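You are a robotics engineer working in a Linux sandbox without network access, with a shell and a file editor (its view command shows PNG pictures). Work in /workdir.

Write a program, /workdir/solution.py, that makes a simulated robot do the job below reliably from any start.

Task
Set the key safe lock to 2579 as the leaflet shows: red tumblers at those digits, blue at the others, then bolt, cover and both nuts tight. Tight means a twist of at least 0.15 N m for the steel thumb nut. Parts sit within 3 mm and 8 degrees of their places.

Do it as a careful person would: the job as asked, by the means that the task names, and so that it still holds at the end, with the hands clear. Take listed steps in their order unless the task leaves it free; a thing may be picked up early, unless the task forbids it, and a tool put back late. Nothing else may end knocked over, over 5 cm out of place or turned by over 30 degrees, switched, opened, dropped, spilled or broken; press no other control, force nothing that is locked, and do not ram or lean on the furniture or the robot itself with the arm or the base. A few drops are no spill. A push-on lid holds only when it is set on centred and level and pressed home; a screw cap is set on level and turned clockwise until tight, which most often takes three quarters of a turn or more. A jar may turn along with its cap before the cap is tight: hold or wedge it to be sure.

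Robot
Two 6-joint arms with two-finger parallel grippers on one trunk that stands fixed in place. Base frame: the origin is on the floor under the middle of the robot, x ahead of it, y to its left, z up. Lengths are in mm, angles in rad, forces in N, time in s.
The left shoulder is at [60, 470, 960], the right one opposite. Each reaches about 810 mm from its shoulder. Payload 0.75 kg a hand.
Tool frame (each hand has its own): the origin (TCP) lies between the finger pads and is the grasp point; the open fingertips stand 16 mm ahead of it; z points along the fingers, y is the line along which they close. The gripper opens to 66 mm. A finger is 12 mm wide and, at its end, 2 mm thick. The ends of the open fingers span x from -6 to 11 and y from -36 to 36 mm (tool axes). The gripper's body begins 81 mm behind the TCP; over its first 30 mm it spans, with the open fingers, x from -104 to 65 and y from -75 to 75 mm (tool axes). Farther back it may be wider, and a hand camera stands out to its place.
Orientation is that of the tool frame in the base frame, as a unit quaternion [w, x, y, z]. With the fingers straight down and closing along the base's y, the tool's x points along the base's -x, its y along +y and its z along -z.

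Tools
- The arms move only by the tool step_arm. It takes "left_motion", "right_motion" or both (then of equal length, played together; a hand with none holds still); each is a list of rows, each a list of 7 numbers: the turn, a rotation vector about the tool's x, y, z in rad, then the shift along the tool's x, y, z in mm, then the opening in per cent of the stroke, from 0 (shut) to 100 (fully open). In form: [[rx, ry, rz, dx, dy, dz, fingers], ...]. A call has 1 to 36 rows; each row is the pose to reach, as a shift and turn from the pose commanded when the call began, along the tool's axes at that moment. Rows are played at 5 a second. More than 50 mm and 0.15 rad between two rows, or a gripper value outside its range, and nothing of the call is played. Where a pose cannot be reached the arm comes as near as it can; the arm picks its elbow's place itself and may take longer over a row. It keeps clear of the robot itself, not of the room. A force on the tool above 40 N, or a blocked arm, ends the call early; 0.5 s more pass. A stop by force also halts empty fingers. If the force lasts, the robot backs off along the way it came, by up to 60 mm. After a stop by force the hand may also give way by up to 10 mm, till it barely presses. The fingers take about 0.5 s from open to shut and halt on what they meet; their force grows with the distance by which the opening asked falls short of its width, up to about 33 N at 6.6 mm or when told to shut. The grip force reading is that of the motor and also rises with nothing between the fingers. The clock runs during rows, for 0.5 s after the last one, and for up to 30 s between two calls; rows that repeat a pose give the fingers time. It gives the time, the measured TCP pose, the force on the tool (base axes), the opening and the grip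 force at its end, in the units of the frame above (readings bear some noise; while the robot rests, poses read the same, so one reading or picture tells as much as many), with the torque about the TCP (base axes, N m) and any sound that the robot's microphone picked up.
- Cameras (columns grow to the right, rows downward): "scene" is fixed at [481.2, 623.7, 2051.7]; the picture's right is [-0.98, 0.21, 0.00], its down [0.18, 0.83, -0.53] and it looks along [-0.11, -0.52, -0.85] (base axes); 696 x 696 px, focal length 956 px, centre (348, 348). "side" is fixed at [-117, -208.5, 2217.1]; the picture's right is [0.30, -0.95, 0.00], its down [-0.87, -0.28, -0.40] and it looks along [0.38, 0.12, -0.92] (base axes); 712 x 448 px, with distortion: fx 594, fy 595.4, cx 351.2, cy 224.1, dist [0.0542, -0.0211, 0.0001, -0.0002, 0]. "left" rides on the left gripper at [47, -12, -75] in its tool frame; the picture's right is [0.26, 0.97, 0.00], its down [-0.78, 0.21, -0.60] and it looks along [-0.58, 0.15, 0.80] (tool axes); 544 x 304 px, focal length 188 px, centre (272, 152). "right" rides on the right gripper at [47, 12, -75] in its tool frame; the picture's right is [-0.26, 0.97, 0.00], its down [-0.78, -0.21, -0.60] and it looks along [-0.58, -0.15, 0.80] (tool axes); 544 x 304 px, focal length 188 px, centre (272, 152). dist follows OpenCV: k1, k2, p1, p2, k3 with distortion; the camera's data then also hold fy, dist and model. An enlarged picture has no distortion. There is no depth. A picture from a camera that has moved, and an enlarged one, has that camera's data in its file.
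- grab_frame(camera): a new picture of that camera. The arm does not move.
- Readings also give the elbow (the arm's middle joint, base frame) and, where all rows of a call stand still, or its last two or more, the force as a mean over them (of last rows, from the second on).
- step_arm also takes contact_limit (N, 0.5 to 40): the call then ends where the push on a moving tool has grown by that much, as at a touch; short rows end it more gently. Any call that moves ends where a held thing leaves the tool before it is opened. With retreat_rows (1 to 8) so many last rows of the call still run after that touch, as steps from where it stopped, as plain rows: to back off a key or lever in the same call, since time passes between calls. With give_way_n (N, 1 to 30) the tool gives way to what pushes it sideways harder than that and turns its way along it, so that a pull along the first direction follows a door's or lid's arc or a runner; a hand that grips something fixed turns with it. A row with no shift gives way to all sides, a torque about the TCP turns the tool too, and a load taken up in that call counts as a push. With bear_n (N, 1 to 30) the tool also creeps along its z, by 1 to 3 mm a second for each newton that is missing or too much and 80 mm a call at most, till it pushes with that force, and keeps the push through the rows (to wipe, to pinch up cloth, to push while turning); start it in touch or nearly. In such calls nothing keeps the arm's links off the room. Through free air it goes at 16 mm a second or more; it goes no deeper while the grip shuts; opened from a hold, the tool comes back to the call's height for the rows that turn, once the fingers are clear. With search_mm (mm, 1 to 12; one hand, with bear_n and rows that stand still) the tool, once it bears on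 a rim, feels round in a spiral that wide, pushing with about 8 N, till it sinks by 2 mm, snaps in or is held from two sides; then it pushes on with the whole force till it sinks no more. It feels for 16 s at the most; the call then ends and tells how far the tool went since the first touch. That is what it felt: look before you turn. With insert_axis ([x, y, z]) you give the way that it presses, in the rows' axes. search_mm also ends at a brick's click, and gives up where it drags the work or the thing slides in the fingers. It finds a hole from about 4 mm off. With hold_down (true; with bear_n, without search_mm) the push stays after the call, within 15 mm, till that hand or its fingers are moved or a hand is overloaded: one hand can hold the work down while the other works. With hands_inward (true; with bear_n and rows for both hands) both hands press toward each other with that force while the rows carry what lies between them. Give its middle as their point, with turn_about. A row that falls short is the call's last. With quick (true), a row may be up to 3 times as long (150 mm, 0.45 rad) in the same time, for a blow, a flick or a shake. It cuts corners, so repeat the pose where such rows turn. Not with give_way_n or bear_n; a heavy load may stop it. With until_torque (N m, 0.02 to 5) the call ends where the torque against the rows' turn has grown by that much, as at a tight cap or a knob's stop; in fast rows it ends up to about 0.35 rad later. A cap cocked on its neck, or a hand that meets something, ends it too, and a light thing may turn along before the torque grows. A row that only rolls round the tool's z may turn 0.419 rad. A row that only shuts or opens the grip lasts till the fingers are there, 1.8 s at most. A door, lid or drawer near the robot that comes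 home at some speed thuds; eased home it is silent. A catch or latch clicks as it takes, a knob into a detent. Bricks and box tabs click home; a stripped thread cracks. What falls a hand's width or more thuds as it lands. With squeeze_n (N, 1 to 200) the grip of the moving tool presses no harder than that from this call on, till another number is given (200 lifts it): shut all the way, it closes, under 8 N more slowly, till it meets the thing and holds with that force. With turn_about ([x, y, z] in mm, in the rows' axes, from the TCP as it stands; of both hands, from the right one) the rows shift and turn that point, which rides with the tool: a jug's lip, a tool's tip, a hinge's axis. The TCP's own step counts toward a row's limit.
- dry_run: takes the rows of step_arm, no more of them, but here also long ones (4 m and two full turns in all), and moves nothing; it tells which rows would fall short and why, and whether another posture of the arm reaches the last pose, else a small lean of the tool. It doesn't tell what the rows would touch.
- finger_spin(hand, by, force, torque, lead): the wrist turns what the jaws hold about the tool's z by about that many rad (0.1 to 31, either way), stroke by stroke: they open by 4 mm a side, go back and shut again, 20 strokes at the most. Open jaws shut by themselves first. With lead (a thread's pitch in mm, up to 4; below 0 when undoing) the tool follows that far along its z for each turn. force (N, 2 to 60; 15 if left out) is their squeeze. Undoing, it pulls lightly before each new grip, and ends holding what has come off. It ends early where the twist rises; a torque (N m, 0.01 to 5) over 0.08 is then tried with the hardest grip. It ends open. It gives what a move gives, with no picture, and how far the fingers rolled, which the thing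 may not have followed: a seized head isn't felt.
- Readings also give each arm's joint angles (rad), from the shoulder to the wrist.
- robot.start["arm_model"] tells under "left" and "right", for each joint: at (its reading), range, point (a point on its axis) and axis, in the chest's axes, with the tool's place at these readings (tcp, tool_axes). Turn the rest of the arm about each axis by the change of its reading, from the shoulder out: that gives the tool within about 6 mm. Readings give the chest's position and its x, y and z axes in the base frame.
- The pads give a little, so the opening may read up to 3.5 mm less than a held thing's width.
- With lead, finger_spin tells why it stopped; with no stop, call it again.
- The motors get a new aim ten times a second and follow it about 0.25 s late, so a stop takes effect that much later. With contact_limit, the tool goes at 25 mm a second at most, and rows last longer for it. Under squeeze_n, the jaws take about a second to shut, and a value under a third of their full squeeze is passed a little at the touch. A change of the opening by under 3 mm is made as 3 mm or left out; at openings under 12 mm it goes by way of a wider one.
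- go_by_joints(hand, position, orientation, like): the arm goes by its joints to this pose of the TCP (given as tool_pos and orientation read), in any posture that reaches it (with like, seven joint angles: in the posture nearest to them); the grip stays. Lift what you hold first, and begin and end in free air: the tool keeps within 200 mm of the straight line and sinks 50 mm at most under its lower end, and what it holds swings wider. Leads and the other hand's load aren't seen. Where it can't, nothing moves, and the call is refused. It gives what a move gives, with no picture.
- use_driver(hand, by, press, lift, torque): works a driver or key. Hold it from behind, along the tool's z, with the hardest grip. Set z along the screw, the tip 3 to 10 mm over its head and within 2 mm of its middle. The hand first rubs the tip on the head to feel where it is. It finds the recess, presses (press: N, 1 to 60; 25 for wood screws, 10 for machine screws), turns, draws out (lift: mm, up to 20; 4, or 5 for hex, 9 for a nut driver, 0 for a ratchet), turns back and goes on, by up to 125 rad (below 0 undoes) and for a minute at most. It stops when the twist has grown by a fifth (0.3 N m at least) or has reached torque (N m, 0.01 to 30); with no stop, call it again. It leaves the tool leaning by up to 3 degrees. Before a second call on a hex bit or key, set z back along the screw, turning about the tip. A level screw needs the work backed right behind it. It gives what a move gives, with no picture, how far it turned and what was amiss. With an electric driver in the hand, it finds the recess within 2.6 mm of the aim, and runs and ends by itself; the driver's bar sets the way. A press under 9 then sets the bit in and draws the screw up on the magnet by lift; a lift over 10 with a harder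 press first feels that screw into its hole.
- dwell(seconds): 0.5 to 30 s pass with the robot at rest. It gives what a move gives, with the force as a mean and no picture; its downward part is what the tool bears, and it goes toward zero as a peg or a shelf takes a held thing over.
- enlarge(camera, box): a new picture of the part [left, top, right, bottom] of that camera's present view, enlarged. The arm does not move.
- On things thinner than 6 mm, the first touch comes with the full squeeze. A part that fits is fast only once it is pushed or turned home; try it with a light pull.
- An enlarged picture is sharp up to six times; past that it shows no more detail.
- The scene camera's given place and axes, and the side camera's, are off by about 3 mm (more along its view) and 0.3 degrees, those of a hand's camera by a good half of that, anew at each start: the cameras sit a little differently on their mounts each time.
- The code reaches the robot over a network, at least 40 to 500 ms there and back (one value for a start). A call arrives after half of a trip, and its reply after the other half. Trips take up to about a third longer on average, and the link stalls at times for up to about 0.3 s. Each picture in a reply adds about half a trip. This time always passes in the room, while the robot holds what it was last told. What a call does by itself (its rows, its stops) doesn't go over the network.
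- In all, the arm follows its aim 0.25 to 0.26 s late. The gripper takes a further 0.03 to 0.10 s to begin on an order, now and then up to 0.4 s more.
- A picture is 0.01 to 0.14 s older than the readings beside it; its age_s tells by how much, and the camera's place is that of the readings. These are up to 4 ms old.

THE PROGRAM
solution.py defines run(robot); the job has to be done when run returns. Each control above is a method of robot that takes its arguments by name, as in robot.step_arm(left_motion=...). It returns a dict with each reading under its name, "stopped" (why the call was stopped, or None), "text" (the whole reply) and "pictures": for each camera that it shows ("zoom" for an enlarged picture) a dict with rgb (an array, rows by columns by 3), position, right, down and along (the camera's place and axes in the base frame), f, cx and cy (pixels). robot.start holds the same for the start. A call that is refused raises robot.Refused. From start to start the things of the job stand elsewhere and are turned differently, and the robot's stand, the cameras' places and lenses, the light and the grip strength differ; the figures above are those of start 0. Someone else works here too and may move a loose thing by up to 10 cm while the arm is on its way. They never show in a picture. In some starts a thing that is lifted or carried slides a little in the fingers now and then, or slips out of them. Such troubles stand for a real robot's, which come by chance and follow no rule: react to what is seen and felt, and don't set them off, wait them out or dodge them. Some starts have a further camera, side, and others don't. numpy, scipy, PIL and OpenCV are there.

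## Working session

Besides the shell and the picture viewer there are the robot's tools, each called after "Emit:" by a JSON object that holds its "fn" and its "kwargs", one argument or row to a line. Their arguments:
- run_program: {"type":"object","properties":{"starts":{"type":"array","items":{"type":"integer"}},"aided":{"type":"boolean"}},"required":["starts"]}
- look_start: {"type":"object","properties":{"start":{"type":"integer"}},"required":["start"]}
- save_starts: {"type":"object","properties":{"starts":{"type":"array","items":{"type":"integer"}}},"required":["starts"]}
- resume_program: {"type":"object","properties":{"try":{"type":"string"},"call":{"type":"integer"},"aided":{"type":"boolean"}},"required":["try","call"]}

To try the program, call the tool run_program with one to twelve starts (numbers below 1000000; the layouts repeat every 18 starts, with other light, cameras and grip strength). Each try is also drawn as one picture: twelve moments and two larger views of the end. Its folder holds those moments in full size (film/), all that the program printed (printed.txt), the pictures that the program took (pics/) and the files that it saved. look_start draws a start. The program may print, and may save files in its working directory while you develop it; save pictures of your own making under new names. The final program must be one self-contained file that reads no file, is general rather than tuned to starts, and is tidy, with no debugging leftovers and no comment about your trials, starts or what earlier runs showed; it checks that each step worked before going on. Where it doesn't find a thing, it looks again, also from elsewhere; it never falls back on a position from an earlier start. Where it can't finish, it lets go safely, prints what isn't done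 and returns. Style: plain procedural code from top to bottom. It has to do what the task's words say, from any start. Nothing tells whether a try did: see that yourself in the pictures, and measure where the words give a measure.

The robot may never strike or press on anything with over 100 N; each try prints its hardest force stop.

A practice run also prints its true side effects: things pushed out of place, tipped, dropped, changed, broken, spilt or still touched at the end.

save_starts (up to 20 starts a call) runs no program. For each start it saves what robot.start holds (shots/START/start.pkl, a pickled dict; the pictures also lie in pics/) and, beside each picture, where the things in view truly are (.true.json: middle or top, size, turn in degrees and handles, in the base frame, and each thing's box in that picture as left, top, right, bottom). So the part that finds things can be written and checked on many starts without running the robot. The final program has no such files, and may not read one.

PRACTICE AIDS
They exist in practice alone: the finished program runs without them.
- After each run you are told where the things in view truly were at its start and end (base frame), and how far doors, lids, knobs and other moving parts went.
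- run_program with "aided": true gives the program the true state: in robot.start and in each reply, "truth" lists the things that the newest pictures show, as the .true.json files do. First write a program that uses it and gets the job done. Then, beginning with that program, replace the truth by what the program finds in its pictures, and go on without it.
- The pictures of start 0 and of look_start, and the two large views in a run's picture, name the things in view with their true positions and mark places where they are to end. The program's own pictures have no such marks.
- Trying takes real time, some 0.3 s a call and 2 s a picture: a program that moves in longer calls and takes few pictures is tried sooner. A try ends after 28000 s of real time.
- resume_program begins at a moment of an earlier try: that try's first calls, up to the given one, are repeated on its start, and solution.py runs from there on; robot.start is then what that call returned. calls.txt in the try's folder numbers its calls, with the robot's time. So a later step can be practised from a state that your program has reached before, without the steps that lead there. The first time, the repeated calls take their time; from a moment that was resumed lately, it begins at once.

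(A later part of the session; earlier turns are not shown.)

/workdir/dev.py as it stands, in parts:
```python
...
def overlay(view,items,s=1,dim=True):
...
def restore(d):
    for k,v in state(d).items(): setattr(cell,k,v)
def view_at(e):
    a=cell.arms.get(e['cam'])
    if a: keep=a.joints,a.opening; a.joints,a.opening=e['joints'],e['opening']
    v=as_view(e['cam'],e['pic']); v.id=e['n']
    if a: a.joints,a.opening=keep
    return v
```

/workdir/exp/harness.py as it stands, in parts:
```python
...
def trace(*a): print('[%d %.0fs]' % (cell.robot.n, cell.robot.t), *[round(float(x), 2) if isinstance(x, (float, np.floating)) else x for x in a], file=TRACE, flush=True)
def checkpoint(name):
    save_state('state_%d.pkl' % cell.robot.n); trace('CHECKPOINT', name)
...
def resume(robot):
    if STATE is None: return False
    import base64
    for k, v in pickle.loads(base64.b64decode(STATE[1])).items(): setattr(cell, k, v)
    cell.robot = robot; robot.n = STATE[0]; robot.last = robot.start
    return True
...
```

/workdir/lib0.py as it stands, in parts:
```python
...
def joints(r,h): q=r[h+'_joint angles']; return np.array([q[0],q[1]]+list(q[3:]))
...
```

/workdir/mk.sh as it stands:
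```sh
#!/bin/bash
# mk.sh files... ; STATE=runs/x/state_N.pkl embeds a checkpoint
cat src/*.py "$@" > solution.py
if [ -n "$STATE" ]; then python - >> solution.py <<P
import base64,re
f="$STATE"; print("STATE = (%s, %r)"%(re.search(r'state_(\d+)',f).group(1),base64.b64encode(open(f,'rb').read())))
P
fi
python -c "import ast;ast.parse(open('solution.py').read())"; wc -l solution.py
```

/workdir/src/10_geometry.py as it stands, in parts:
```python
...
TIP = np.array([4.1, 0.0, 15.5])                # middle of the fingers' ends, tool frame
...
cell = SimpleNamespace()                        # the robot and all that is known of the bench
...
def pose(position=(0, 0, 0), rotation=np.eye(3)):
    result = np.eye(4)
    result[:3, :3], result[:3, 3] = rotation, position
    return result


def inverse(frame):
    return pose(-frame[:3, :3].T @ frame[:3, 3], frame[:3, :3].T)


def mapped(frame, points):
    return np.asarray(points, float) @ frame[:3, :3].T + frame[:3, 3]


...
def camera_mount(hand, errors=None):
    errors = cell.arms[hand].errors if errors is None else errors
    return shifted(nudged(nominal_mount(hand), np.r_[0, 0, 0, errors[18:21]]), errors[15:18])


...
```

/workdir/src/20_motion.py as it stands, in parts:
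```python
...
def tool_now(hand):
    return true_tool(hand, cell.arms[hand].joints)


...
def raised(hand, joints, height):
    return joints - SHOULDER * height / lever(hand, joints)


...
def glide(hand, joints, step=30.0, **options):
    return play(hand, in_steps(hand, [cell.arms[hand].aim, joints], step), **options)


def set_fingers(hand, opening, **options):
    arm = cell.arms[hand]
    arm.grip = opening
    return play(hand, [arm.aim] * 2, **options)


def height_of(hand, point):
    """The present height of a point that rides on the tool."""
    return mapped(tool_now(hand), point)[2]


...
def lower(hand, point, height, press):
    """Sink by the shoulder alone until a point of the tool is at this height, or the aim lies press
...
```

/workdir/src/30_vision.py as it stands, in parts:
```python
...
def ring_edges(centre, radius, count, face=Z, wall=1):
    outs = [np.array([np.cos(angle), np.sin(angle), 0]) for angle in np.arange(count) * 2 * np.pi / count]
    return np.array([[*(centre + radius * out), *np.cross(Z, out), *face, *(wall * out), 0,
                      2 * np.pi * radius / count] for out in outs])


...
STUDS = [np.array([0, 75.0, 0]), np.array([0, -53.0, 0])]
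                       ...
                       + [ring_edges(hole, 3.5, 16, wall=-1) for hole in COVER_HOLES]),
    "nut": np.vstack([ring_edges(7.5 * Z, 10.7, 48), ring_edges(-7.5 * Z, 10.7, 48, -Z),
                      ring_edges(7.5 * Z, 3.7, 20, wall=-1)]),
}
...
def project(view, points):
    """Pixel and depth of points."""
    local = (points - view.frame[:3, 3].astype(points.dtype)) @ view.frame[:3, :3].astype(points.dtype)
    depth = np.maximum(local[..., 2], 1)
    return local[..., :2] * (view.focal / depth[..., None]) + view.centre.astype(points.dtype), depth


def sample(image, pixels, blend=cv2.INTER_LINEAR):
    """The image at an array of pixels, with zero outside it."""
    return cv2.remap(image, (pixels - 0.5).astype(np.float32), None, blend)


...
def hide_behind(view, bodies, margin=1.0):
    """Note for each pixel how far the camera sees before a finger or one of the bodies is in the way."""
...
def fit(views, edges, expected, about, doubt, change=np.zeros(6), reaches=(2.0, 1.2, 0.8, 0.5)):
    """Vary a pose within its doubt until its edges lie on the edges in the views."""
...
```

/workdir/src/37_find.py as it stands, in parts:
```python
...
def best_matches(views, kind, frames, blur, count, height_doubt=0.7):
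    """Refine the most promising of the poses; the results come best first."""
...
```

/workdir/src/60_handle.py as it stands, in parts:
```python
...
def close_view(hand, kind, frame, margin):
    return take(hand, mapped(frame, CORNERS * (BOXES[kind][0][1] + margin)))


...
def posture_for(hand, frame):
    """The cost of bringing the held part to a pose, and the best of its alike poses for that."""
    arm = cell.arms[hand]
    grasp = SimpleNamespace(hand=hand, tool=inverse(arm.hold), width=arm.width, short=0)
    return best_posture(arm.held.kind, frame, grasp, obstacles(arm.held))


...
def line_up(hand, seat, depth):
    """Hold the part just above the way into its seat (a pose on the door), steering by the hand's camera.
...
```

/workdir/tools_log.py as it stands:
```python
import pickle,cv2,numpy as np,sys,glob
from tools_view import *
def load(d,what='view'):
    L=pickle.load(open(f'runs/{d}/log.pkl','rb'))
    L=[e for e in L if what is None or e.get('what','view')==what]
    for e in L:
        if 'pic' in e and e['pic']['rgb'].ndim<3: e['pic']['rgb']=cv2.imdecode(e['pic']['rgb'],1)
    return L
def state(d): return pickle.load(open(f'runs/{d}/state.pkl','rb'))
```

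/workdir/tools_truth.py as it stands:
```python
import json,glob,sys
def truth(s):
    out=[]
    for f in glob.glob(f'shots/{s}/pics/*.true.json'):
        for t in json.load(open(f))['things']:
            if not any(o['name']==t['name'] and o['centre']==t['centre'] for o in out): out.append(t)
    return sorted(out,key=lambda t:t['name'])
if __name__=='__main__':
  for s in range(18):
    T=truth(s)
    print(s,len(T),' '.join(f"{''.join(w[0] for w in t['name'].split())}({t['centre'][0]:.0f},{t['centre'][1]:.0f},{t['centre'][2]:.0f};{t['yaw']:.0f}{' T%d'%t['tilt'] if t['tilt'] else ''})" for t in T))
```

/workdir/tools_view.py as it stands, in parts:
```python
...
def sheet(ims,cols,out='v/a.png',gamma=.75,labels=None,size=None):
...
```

View /workdir/v/a.png

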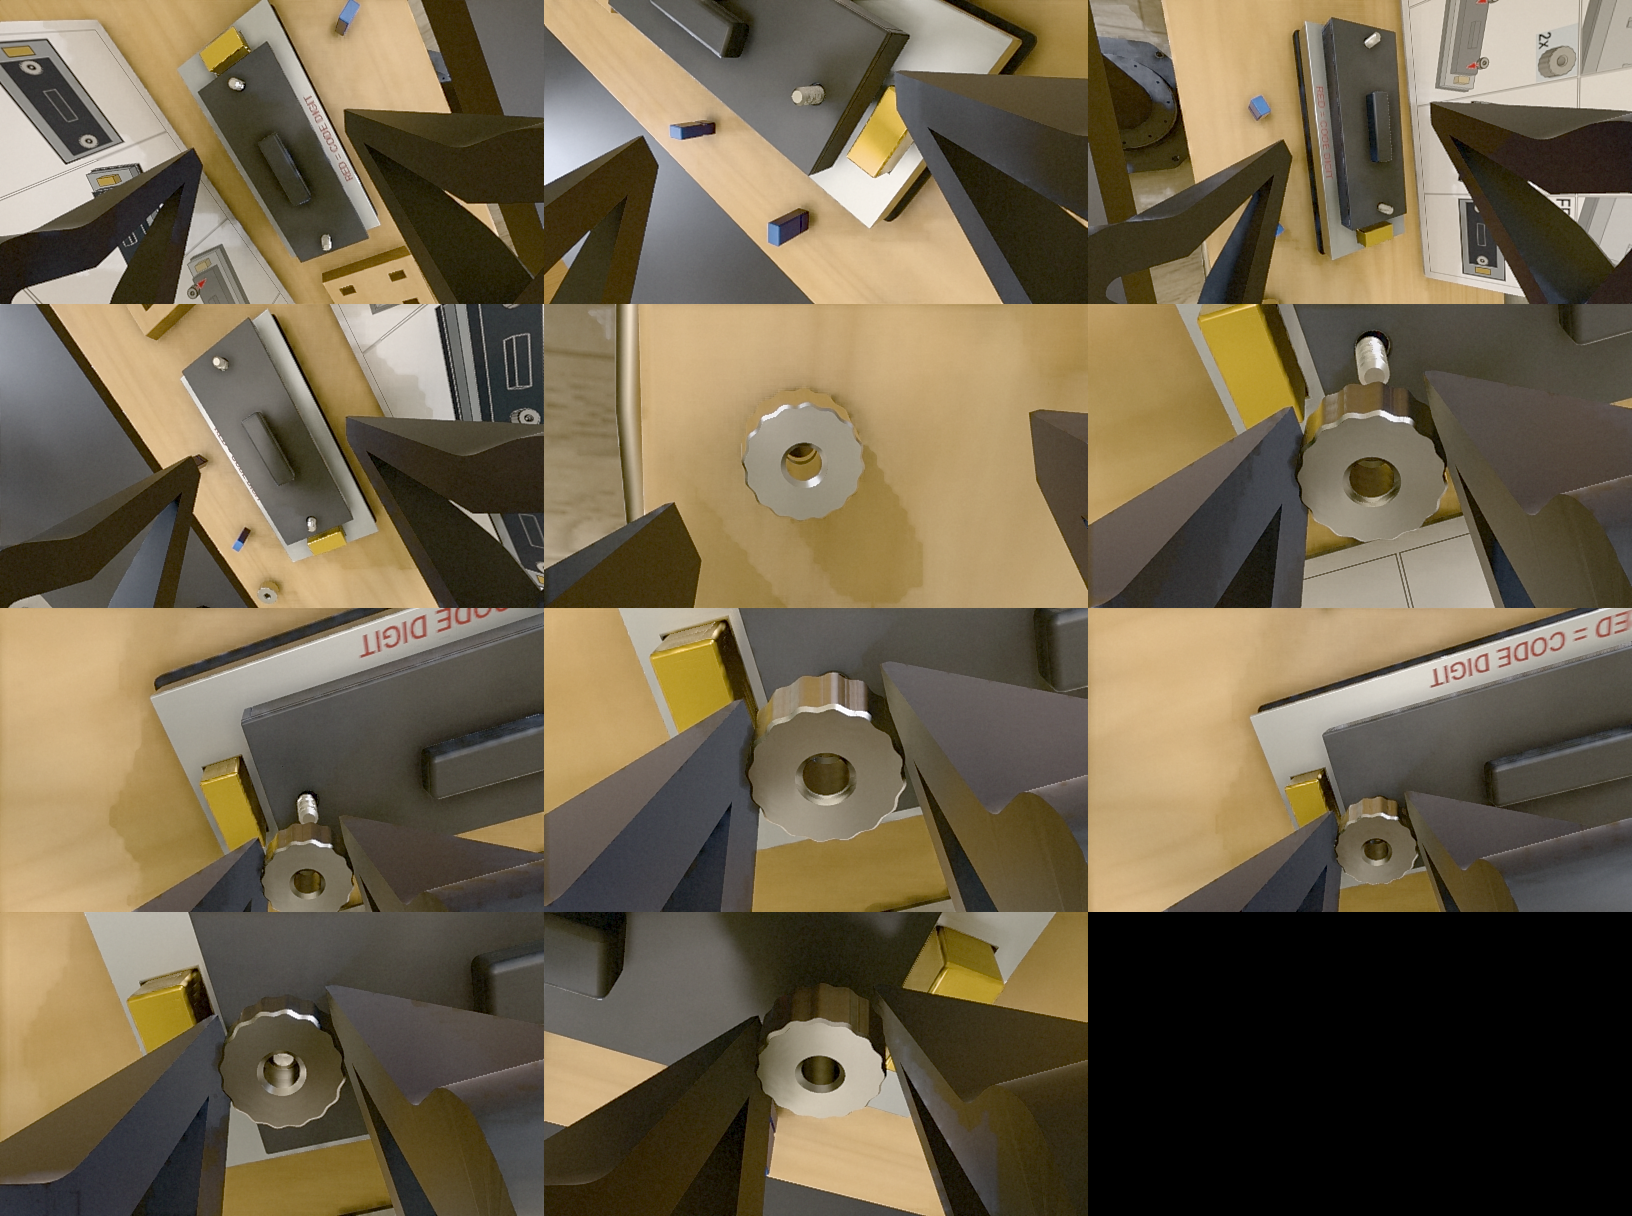

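```bash
cd /workdir && python - <<'E'
from dev import *
restore('016_start11')
A=load('016_start11',None)
E_={e['n']:e for e in A if e['what']=='view'}
ims=[]
def top(v,f,z,s=20,h=15):
    g=(np.arange(2*h*s)+.5)/s-h
    P=np.stack(np.broadcast_arrays(g[None,:],-g[:,None],z),-1)
    im=sample(v.rgb,project(v,mapped(f,P))[0],cv2.INTER_CUBIC).clip(0,255).astype(np.uint8)
    for r in (3,4,10.7,11.5): 
        for a in np.arange(0,6.28,.1): cv2.circle(im,(int((h+r*np.cos(a))*s),int((h+r*np.sin(a))*s)),1,(0,255,0),-1)
    return im
v=view_at(E_[519]); hide_behind(v,[])
nut=min([t for t in E_[519]['things'] if t['kind']=='nut'],key=lambda t:-t['frame'][1,3])
f=best_matches([v],'nut',np.array([nut['frame']]),1,1,.01)[0].frame
ims.append(top(v,f,7.5))
for n in (532,536):
    v=view_at(E_[n]); F=[x for x in A if x['what']=='fit' and x['n']==n]
    ims.append(top(v,F[-1]['frame'],7.5))
for n in (532,536,543):
    v=view_at(E_[n]); F=[x for x in A if x['what']=='fit' and x['n']==n]
    o=overlay(v,[('nut',F[-1]['frame'])] if F else [],s=2,dim=False); ims.append(o[:600,244:844])
sheet(ims,3)
E
```

```text
(no output)
```

View /workdir/v/a.png

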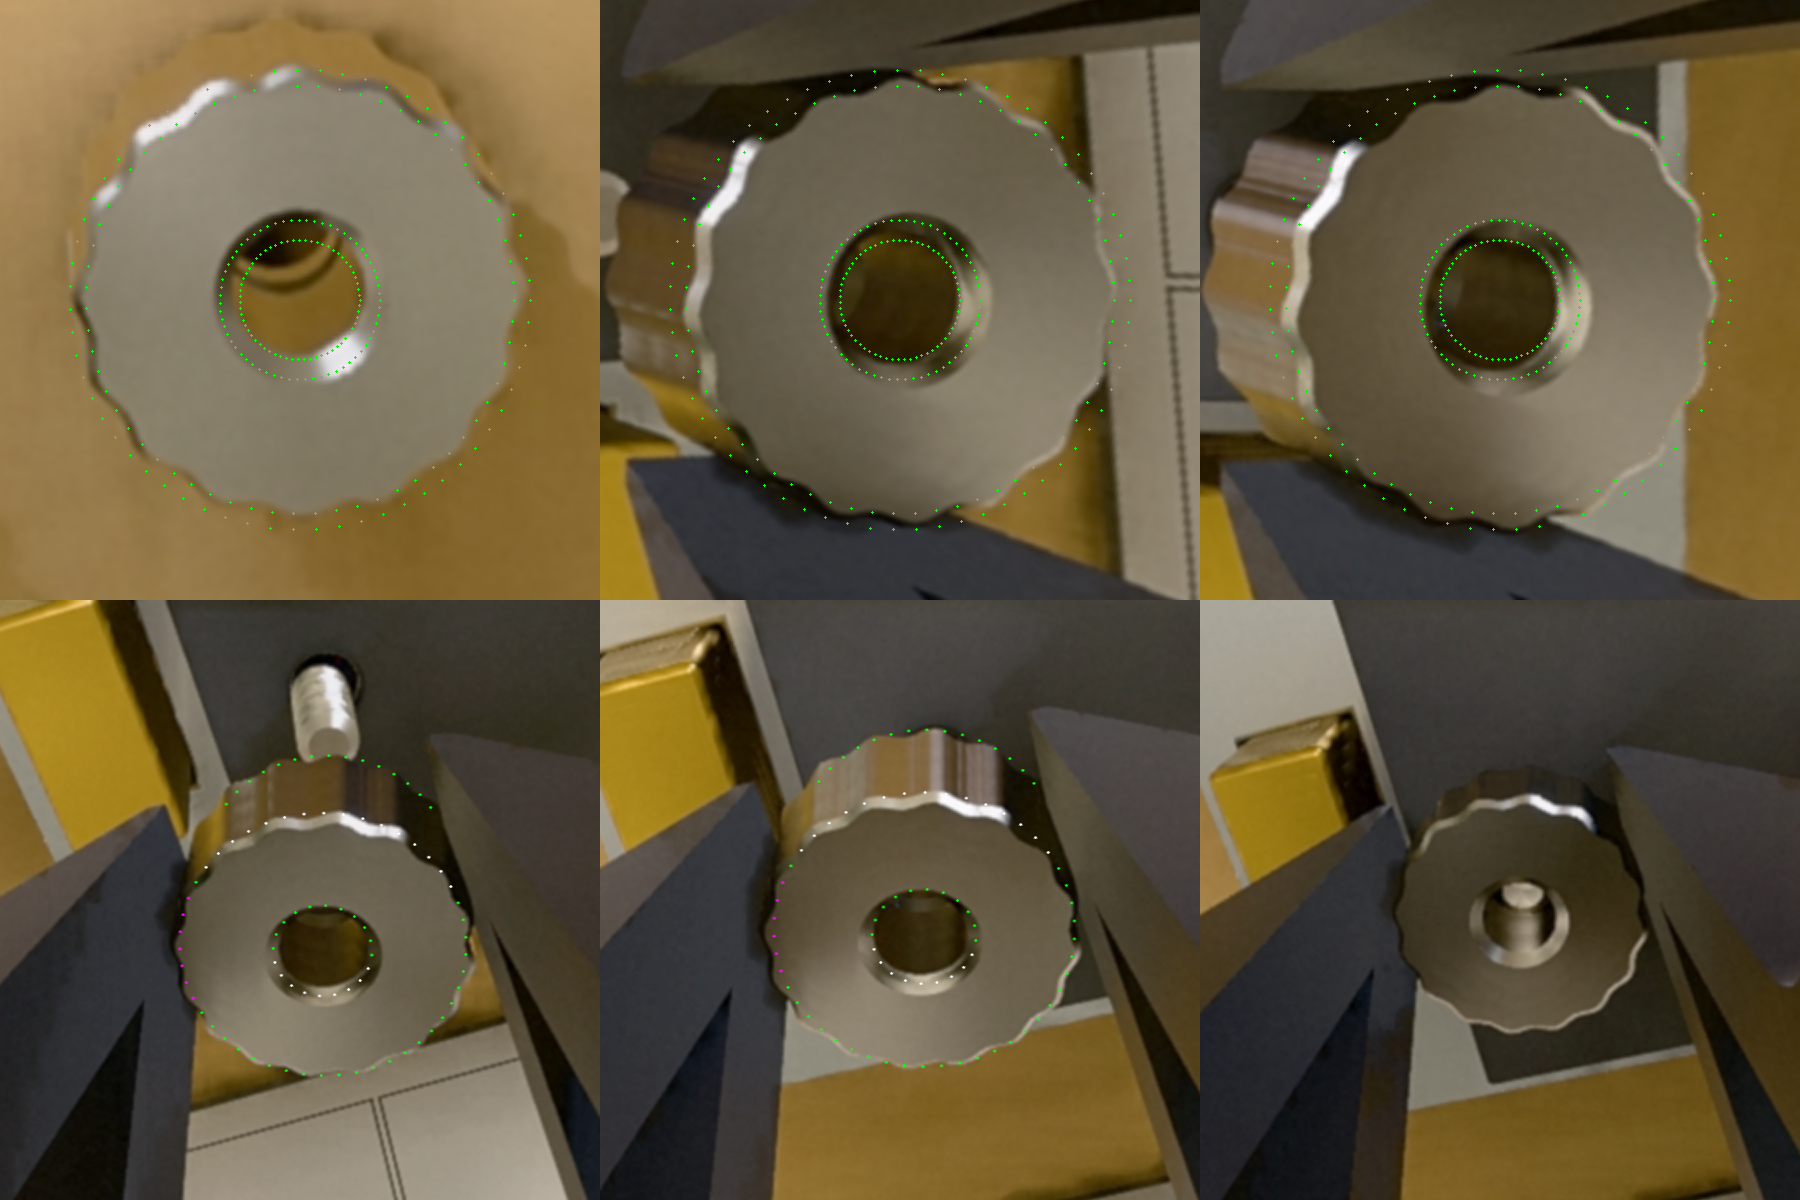

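```bash
cd /workdir && cat > t27.py <<'E'
from dev import *
restore('016_start11')
A=load('016_start11',None)
E_={e['n']:e for e in A if e['what']=='view'}
def polar(v,f,z):
    th=np.arange(1500)*2*np.pi/1500; r=np.arange(13,2,-.04)
    P=np.stack(np.broadcast_arrays(r[:,None]*np.cos(th),r[:,None]*np.sin(th),z),-1)
    im=sample(v.rgb,project(v,mapped(f,P))[0],cv2.INTER_CUBIC).clip(0,255).astype(np.uint8)
    for q in (3,4,10,11,12): im[int((13-q)/.04),::6]=(0,255,0)
    return im
ring=np.vstack([ring_edges(7.5*Z,10.4,64),ring_edges(7.5*Z,4.1,24,wall=-1)])
ims=[]
v=view_at(E_[519]); hide_behind(v,[])
nut=min([t for t in E_[519]['things'] if t['kind']=='nut'],key=lambda t:-t['frame'][1,3])
f=nut['frame']; r=fit([v],ring,f,f,np.r_[2,2,.01,.001,.001,.001],reaches=(1.5,1,.7,.5)); print(r.change); ims.append(polar(v,r.frame,7.5))
for n in (532,536):
    v=view_at(E_[n]); hide_behind(v,[]); tool=v.frame@inverse(camera_mount('right')); f=tool@E_[532]['held'][1]
    r=fit([v],ring,f,f@pose(7.5*Z),np.r_[2,2,2,.001,.001,.001],reaches=(1.5,1,.7,.5)); print(r.change,r.share); ims.append(polar(v,r.frame,7.5))
    r=fit([v],ring,f,f@pose(7.5*Z),np.r_[2,2,2,.1,.1,.001],reaches=(1.5,1,.7,.5)); print(r.change,r.share); ims.append(polar(v,r.frame,7.5))
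sheet(ims,1)
E
python t27.py
```

```text
[ 0.04  0.36  0.   -0.   -0.   -0.  ]
[-1.59  0.52  2.52 -0.   -0.    0.  ] 0.9259676813228112
[-1.2   0.4   1.84 -0.01 -0.02  0.  ] 0.8673431040962044
[-1.53  0.47  2.38 -0.   -0.   -0.  ] 0.9406238256294626
[-1.18  0.4   1.83  0.   -0.03 -0.  ] 0.9414814814814817
```

View /workdir/v/a.png

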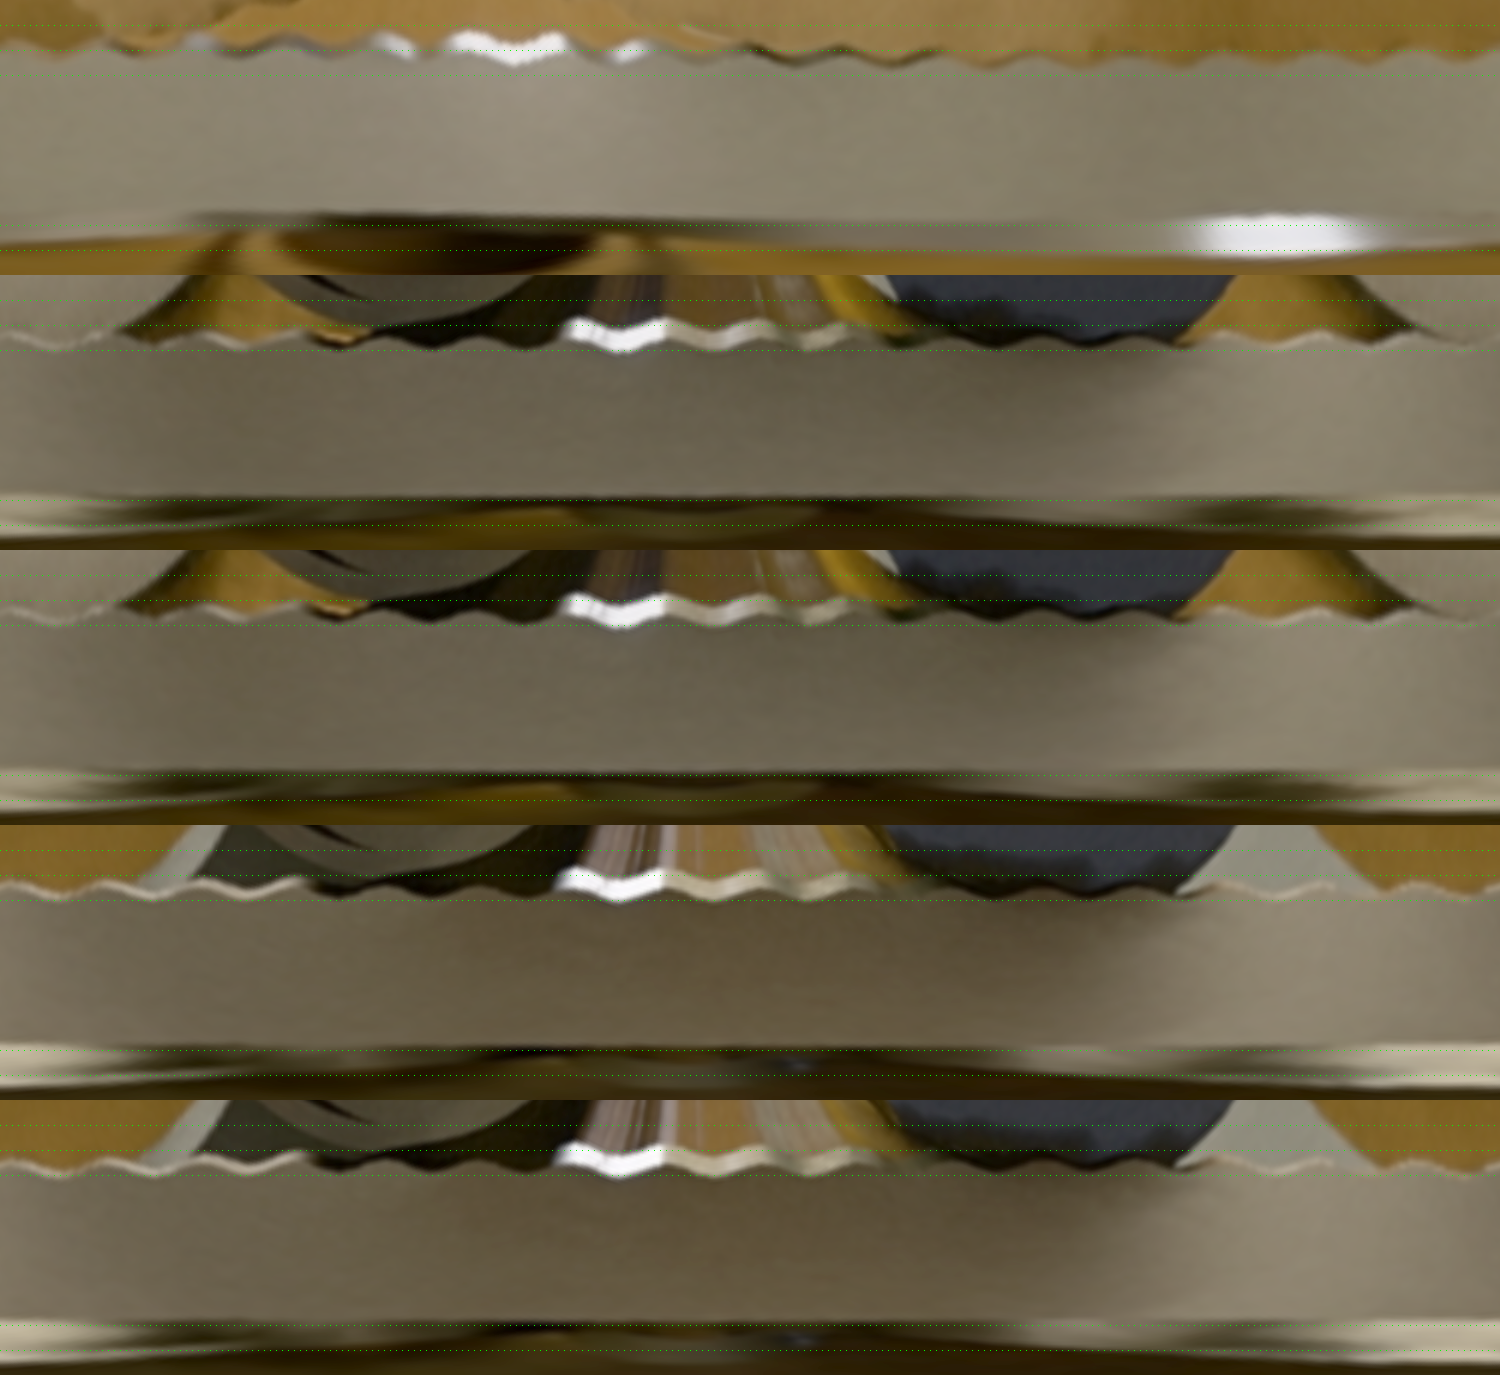

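```bash
cd /workdir && python - <<'E'
from dev import *
A=load('016_start11',None)
for e in A:
    if e['what']=='call' and e['n']>528 and 'right_joint angles' in e['reply']: print(e['n'],e['reply']['right_joint angles'],e['reply']['right_wrist_torque'],e['aims']['right'])
print([e for e in A if e['what']=='view'][-1]['truth'])
E
ls runs/016_start11 runs/016_start11/film | head -60; python - <<'E'
import pickle
s=pickle.load(open('/workdir/shots/11/start.pkl','rb'))
for j in s['arm_model']['right']['joints'] if 'joints' in s['arm_model']['right'] else [s['arm_model']['right']]: print(j)
E
```

```text
529 [0.613, -0.188, 0.0, 2.253, -0.049, 1.089, 1.758] [0.21, -0.3, 0.01] [ 0.61 -0.19  2.26 -0.05  1.09  1.76]
530 [0.611, -0.335, 0.0, 2.253, -0.049, 1.087, 1.752] [-0.2, 0.21, 0.01] [ 0.61 -0.19  2.26 -0.05  1.09  1.76]
531 [0.634, 0.035, 0.0, 1.726, -0.049, 1.297, 0.59] [0.27, -0.28, -0.03] [ 0.61 -0.36  2.26 -0.05  1.09  1.76]
534 [0.595, 0.162, 0.0, 1.592, 0.03, 1.485, 0.531] [0.17, -0.38, 0.0] [ 0.64  0.04  1.72 -0.05  1.3   0.59]
535 [0.595, 0.164, 0.0, 1.592, 0.03, 1.48, 0.532] [-0.21, 0.34, 0.05] [0.59 0.16 1.6  0.03 1.48 0.53]
538 [0.597, 0.176, 0.0, 1.592, 0.03, 1.473, 0.532] [0.03, 0.01, 0.02] [0.59 0.16 1.6  0.03 1.48 0.53]
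539 [0.595, 0.197, 0.0, 1.592, 0.03, 1.475, 0.532] [0.15, -0.36, -0.05] [0.59 0.18 1.6  0.03 1.48 0.53]
540 [0.595, 0.206, 0.0, 1.59, 0.03, 1.477, 0.532] [0.24, -0.25, -0.01] [0.59 0.2  1.6  0.03 1.48 0.53]
541 [0.595, 0.209, 0.0, 1.59, 0.03, 1.478, 0.532] [0.28, -0.26, 0.01] [0.59 0.21 1.6  0.03 1.48 0.53]
542 [0.593, 0.209, 0.0, 1.59, 0.031, 1.478, 0.532] [0.03, -0.18, -0.04] [0.59 0.22 1.6  0.03 1.48 0.53]
544 [0.592, 0.229, 0.0, 1.576, 0.031, 1.504, 3.061] [0.0, -0.49, 0.01] [0.59 0.23 1.6  0.03 1.48 0.53]
[{'name': 'blue tumbler', 'centre': [391.0, -140.0, 933.0], 'size': [8.0, 12.0, 28.0], 'yaw': 90.0, 'tilt': 0, 'foot_top_z': [919.0, 947.0]}, {'name': 'red tumbler', 'centre': [356.0, -206.0, 933.0], 'size': [8.0, 12.0, 28.0], 'yaw': 90.0, 'tilt': 0, 'foot_top_z': [919.0, 947.0]}, {'name': 'blue tumbler', 'centre': [292.0, -251.0, 919.0], 'size': [8.0, 12.0, 28.0], 'yaw': 118.0, 'tilt': 0, 'foot_top_z': [905.0, 933.0]}, {'name': 'blue tumbler', 'centre': [286.0, 63.0, 919.0], 'size': [8.0, 12.0, 28.0], 'yaw': -154.0, 'tilt': 0, 'foot_top_z': [905.0, 933.0]}, {'name': 'red tumbler', 'centre': [391.0, -229.0, 933.0], 'size': [8.0, 12.0, 28.0], 'yaw': 91.0, 'tilt': 0, 'foot_top_z': [919.0, 947.0]}, {'name': 'blue tumbler', 'centre': [387.0, 62.0, 925.0], 'size': [8.0, 12.0, 28.0], 'yaw': -90.0, 'tilt': 0, 'foot_top_z': [911.0, 939.0]}, {'name': 'red tumbler', 'centre': [391.0, -162.0, 933.0], 'size': [8.0, 12.0, 28.0], 'yaw': -91.0, 'tilt': 0, 'foot_top_z': [919.0, 947.0]}, {'name': 'blue tumbler', 'centre': [295.0, -163.0, 919.0], 'size': [8.0, 12.0, 28.0], 'yaw': -155.0, 'tilt': 0, 'foot_top_z': [905.0, 933.0]}, {'name': 'red tumbler', 'centre': [357.0, -162.0, 933.0], 'size': [8.0, 12.0, 28.0], 'yaw': 90.0, 'tilt': 0, 'foot_top_z': [919.0, 947.0]}, {'name': 'blue tumbler',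 'centre': [387.0, 28.0, 925.0], 'size': [8.0, 12.0, 28.0], 'yaw': -90.0, 'tilt': 0, 'foot_top_z': [911.0, 939.0]}, {'name': 'brass latch bolt', 'centre': [374.0, -275.0, 933.0], 'size': [14.0, 30.0, 28.0], 'yaw': -90.0, 'tilt': 0, 'foot_top_z': [919.0, 947.0]}, {'name': 'black lock cover', 'centre': [373.0, -184.0, 948.0], 'size': [154.0, 58.0, 30.0], 'yaw': -90.0, 'tilt': 0, 'foot_top_z': [933.0, 963.0]}, {'name': 'steel thumb nut', 'centre': [374.0, -248.0, 965.0], 'size': [23.0, 22.0, 15.0], 'yaw': 166.0, 'tilt': 0, 'foot_top_z': [957.0, 972.0]}, {'name': 'steel thumb nut', 'centre': [285.0, -378.0, 912.0], 'size': [23.0, 22.0, 15.0], 'yaw': -126.0, 'tilt': 0, 'foot_top_z': [905.0, 920.0]}, {'name': 'key safe door', 'centre': [374.0, -195.0, 934.0], 'size': [192.0, 88.0, 59.0], 'yaw': -90.0, 'tilt': 0, 'foot_top_z': [905.0, 964.0]}, {'name': 'key safe leaflet', 'centre': [552.0, -156.0, 1038.0], 'size': [420.0, 193.0, 265.0], 'yaw': -88.0, 'tilt': 0, 'foot_top_z': [905.0, 1170.0]}]
runs/016_start11:
calls.txt
film
film.png
log.pkl
pics
printed.txt
solution.py
state.pkl
state_516.pkl
state_531.pkl
state_537.pkl
state_542.pkl
trace.txt

runs/016_start11/film:
00_660s.png
01_699s.png
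02_699s.png
03_736s.png
04_776s.png
05_817s.png
06_817s.png
07_861s.png
08_909s.png
09_982s.png
10_982s.png
11_982s.png
{'at': [0.85085, -0.08779, 0.0, 1.32366, 0.00244, 1.9134, 0.84963], 'range': [[-3.05433, 3.05433], [-1.81514, 1.22173], [0.0, 0.0], [0.03491, 3.10669], [-3.05433, 3.05433], [-1.8326, 2.19911], [-3.05433, 3.05433]], 'point': [[60.0, -470.0, -48.0], [60.0, -470.0, 0.0], [60.0, -470.0, 0.0], [81.8, -445.2, 304.1], [206.3, -303.2, 369.8], [268.5, -232.2, 402.7], [267.8, -232.6, 298.0]], 'axis': [[0.0, 0.0, 1.0], [-0.7519, 0.6593, 0.0], [0.0, 0.0, 0.0], [-0.7519, 0.6593, 0.0], [0.6227, 0.7101, 0.3288], [-0.7524, 0.6587, 0.0023], [-0.0067, -0.0042, -1.0]], 'slides': [False, False, False, False, False, False, False], 'tcp': [267.3, -233.0, 203.0], 'tool_axes': [[-1.0, -0.0013, 0.0059], [-0.0013, 1.0, -0.0042], [-0.0059, -0.0042, -1.0]]}
```

```bash
cd /workdir && python - <<'E'
s=open('src/30_vision.py').read()
s=s.replace('''ring_edges(7.5 * Z, 10.7, 48), ring_edges(-7.5 * Z, 10.7, 48, -Z),
                      ring_edges(7.5 * Z, 3.7, 20, wall=-1)]),''','''ring_edges(7.5 * Z, 10.68, 56), ring_edges(-7 * Z, 11.15, 40, -Z),
                      ring_edges(7.5 * Z, 4.25, 24, wall=-1)]),''')
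open('src/30_vision.py','w').write(s)
E
cat > exp/j3.py <<'E'
def tell(tag):
    r = cell.robot.last
    w = r.get("right_wrist_torque"); f = r.get("right_wrist_force"); arm = cell.arms["right"]
    close_view("right", "nut", tool_now("right") @ arm.hold, 25)
    T = {(t['name'], t['centre'][2] > 925): t for t in cell.robot.truth}
    trace(tag, "roll", arm.joints[5], "lag", (arm.aim - arm.joints) * 1e3, "tq", w, f, arm.opening, "z", height_of("right", TIP), [(T[k]['centre'], T[k]['yaw'], T[k]['tilt']) for k in (('steel thumb nut', True), ('key safe door', True)) if k in T])


def run(robot):
    resume(robot)
    D = cell.door.frame; h = "right"; arm = cell.arms[h]
    goal = D @ pose(STUDS[1] + 25.5 * Z)
    end = posture_for(h, goal)[1]
    foot, rim = line_up(h, inverse(D) @ end, 13)
    checkpoint("lined")
    lower(h, foot, rim - 13, 6)
    checkpoint("spin")
    tell("start")
    for stroke in range(8):
        while arm.aim[5] < 2.9:
            aim = arm.aim.copy(); aim[5] = min(2.95, aim[5] + 1.0)
            aim = raised(h, aim, -0.16)
            ok = glide(h, aim, until_torque=0.25)
            tell("turn")
            if not ok: break
        if not ok: break
        set_fingers(h, 31); tell("open")
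        aim = arm.aim.copy(); aim[5] = -2.95
        glide(h, aim); tell("back")
        checkpoint("back")
        set_fingers(h, 0); tell("shut")
    set_fingers(h, 31); tell("open")
E
STATE=runs/016_start11/state_531.pkl ./mk.sh exp/common.py exp/j3.py exp/harness.py
```

```text
1460 solution.py
```

Emit:
{"fn": "resume_program", "kwargs": {
  "try": "016_start11",
  "call": 531,
  "aided": true
}}

```text
start 11: the program ran to its end; ended at 1195 s after 168 calls; force stops 0; side effects: none; picture: runs/017_start11/film.png
truly, at the start (base frame, mm): blue tumbler middle [358.0, -75.0, 919.0], turned -107.0 degrees; red tumbler middle [387.0, 98.0, 925.0], turned -90.0 degrees; blue tumbler middle [292.0, -251.0, 919.0], turned 118.0 degrees; blue tumbler middle [286.0, 63.0, 919.0], turned -154.0 degrees; red tumbler middle [285.0, -32.0, 919.0], turned 84.0 degrees; blue tumbler middle [387.0, 64.0, 925.0], turned -90.0 degrees; red tumbler middle [297.0, -57.0, 919.0], turned -91.0 degrees; blue tumbler middle [295.0, -163.0, 919.0], turned -155.0 degrees; red tumbler middle [287.0, 14.0, 919.0], turned -151.0 degrees; blue tumbler middle [387.0, 30.0, 925.0], turned -90.0 degrees; brass latch bolt middle [350.0, -364.0, 919.0], turned -80.0 degrees; black lock cover middle [407.0, -450.0, 920.0], turned 177.0 degrees; steel thumb nut middle [279.0, -325.0, 912.0], turned -145.0 degrees; steel thumb nut middle [285.0, -378.0, 912.0], turned -126.0 degrees; tumbler block middle [363.0, 30.0, 912.0], turned -90.0 degrees; key safe door middle [373.0, -196.0, 934.0], turned -90.0 degrees
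truly, at the end (base frame, mm): blue tumbler middle [269.0, -249.0, 919.0], turned 130.0 degrees; blue tumbler middle [286.0, 63.0, 919.0], turned -154.0 degrees; red tumbler middle [348.0, -206.0, 933.0], turned 78.0 degrees; blue tumbler middle [387.0, 62.0, 925.0], turned -90.0 degrees; blue tumbler middle [290.0, -162.0, 919.0], turned -162.0 degrees; blue tumbler middle [387.0, 28.0, 925.0], turned -90.0 degrees; brass latch bolt middle [322.0, -247.0, 933.0], turned -103.0 degrees; black lock cover middle [341.0, -159.0, 948.0], turned -104.0 degrees; steel thumb nut middle [327.0, -221.0, 964.0], turned 113.0 degrees; steel thumb nut middle [285.0, -378.0, 912.0], turned -126.0 degrees; key safe door middle [339.0, -170.0, 934.0], turned -103.0 degrees; key safe leaflet middle [552.0, -156.0, 1038.0], turned -88.0 degrees; guide book drawer middle [402.0, -350.0, 787.0], slid to 0.0 (shut 0.0, open 275.0); tumbler block middle [363.0, 29.0, 912.0], turned -90.0 degrees; door key middle [418.0, 250.0, 912.0], turned -70.0 degrees; key tray middle [418.0, 250.0, 927.0], turned -85.0 degrees
truly, parts that move: guide book drawer slides from 0 (shut) to 275 (open) mm: 0 at the start, 0 to 0 on the way, 0 at the end
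calls 699 time 1194.9
```

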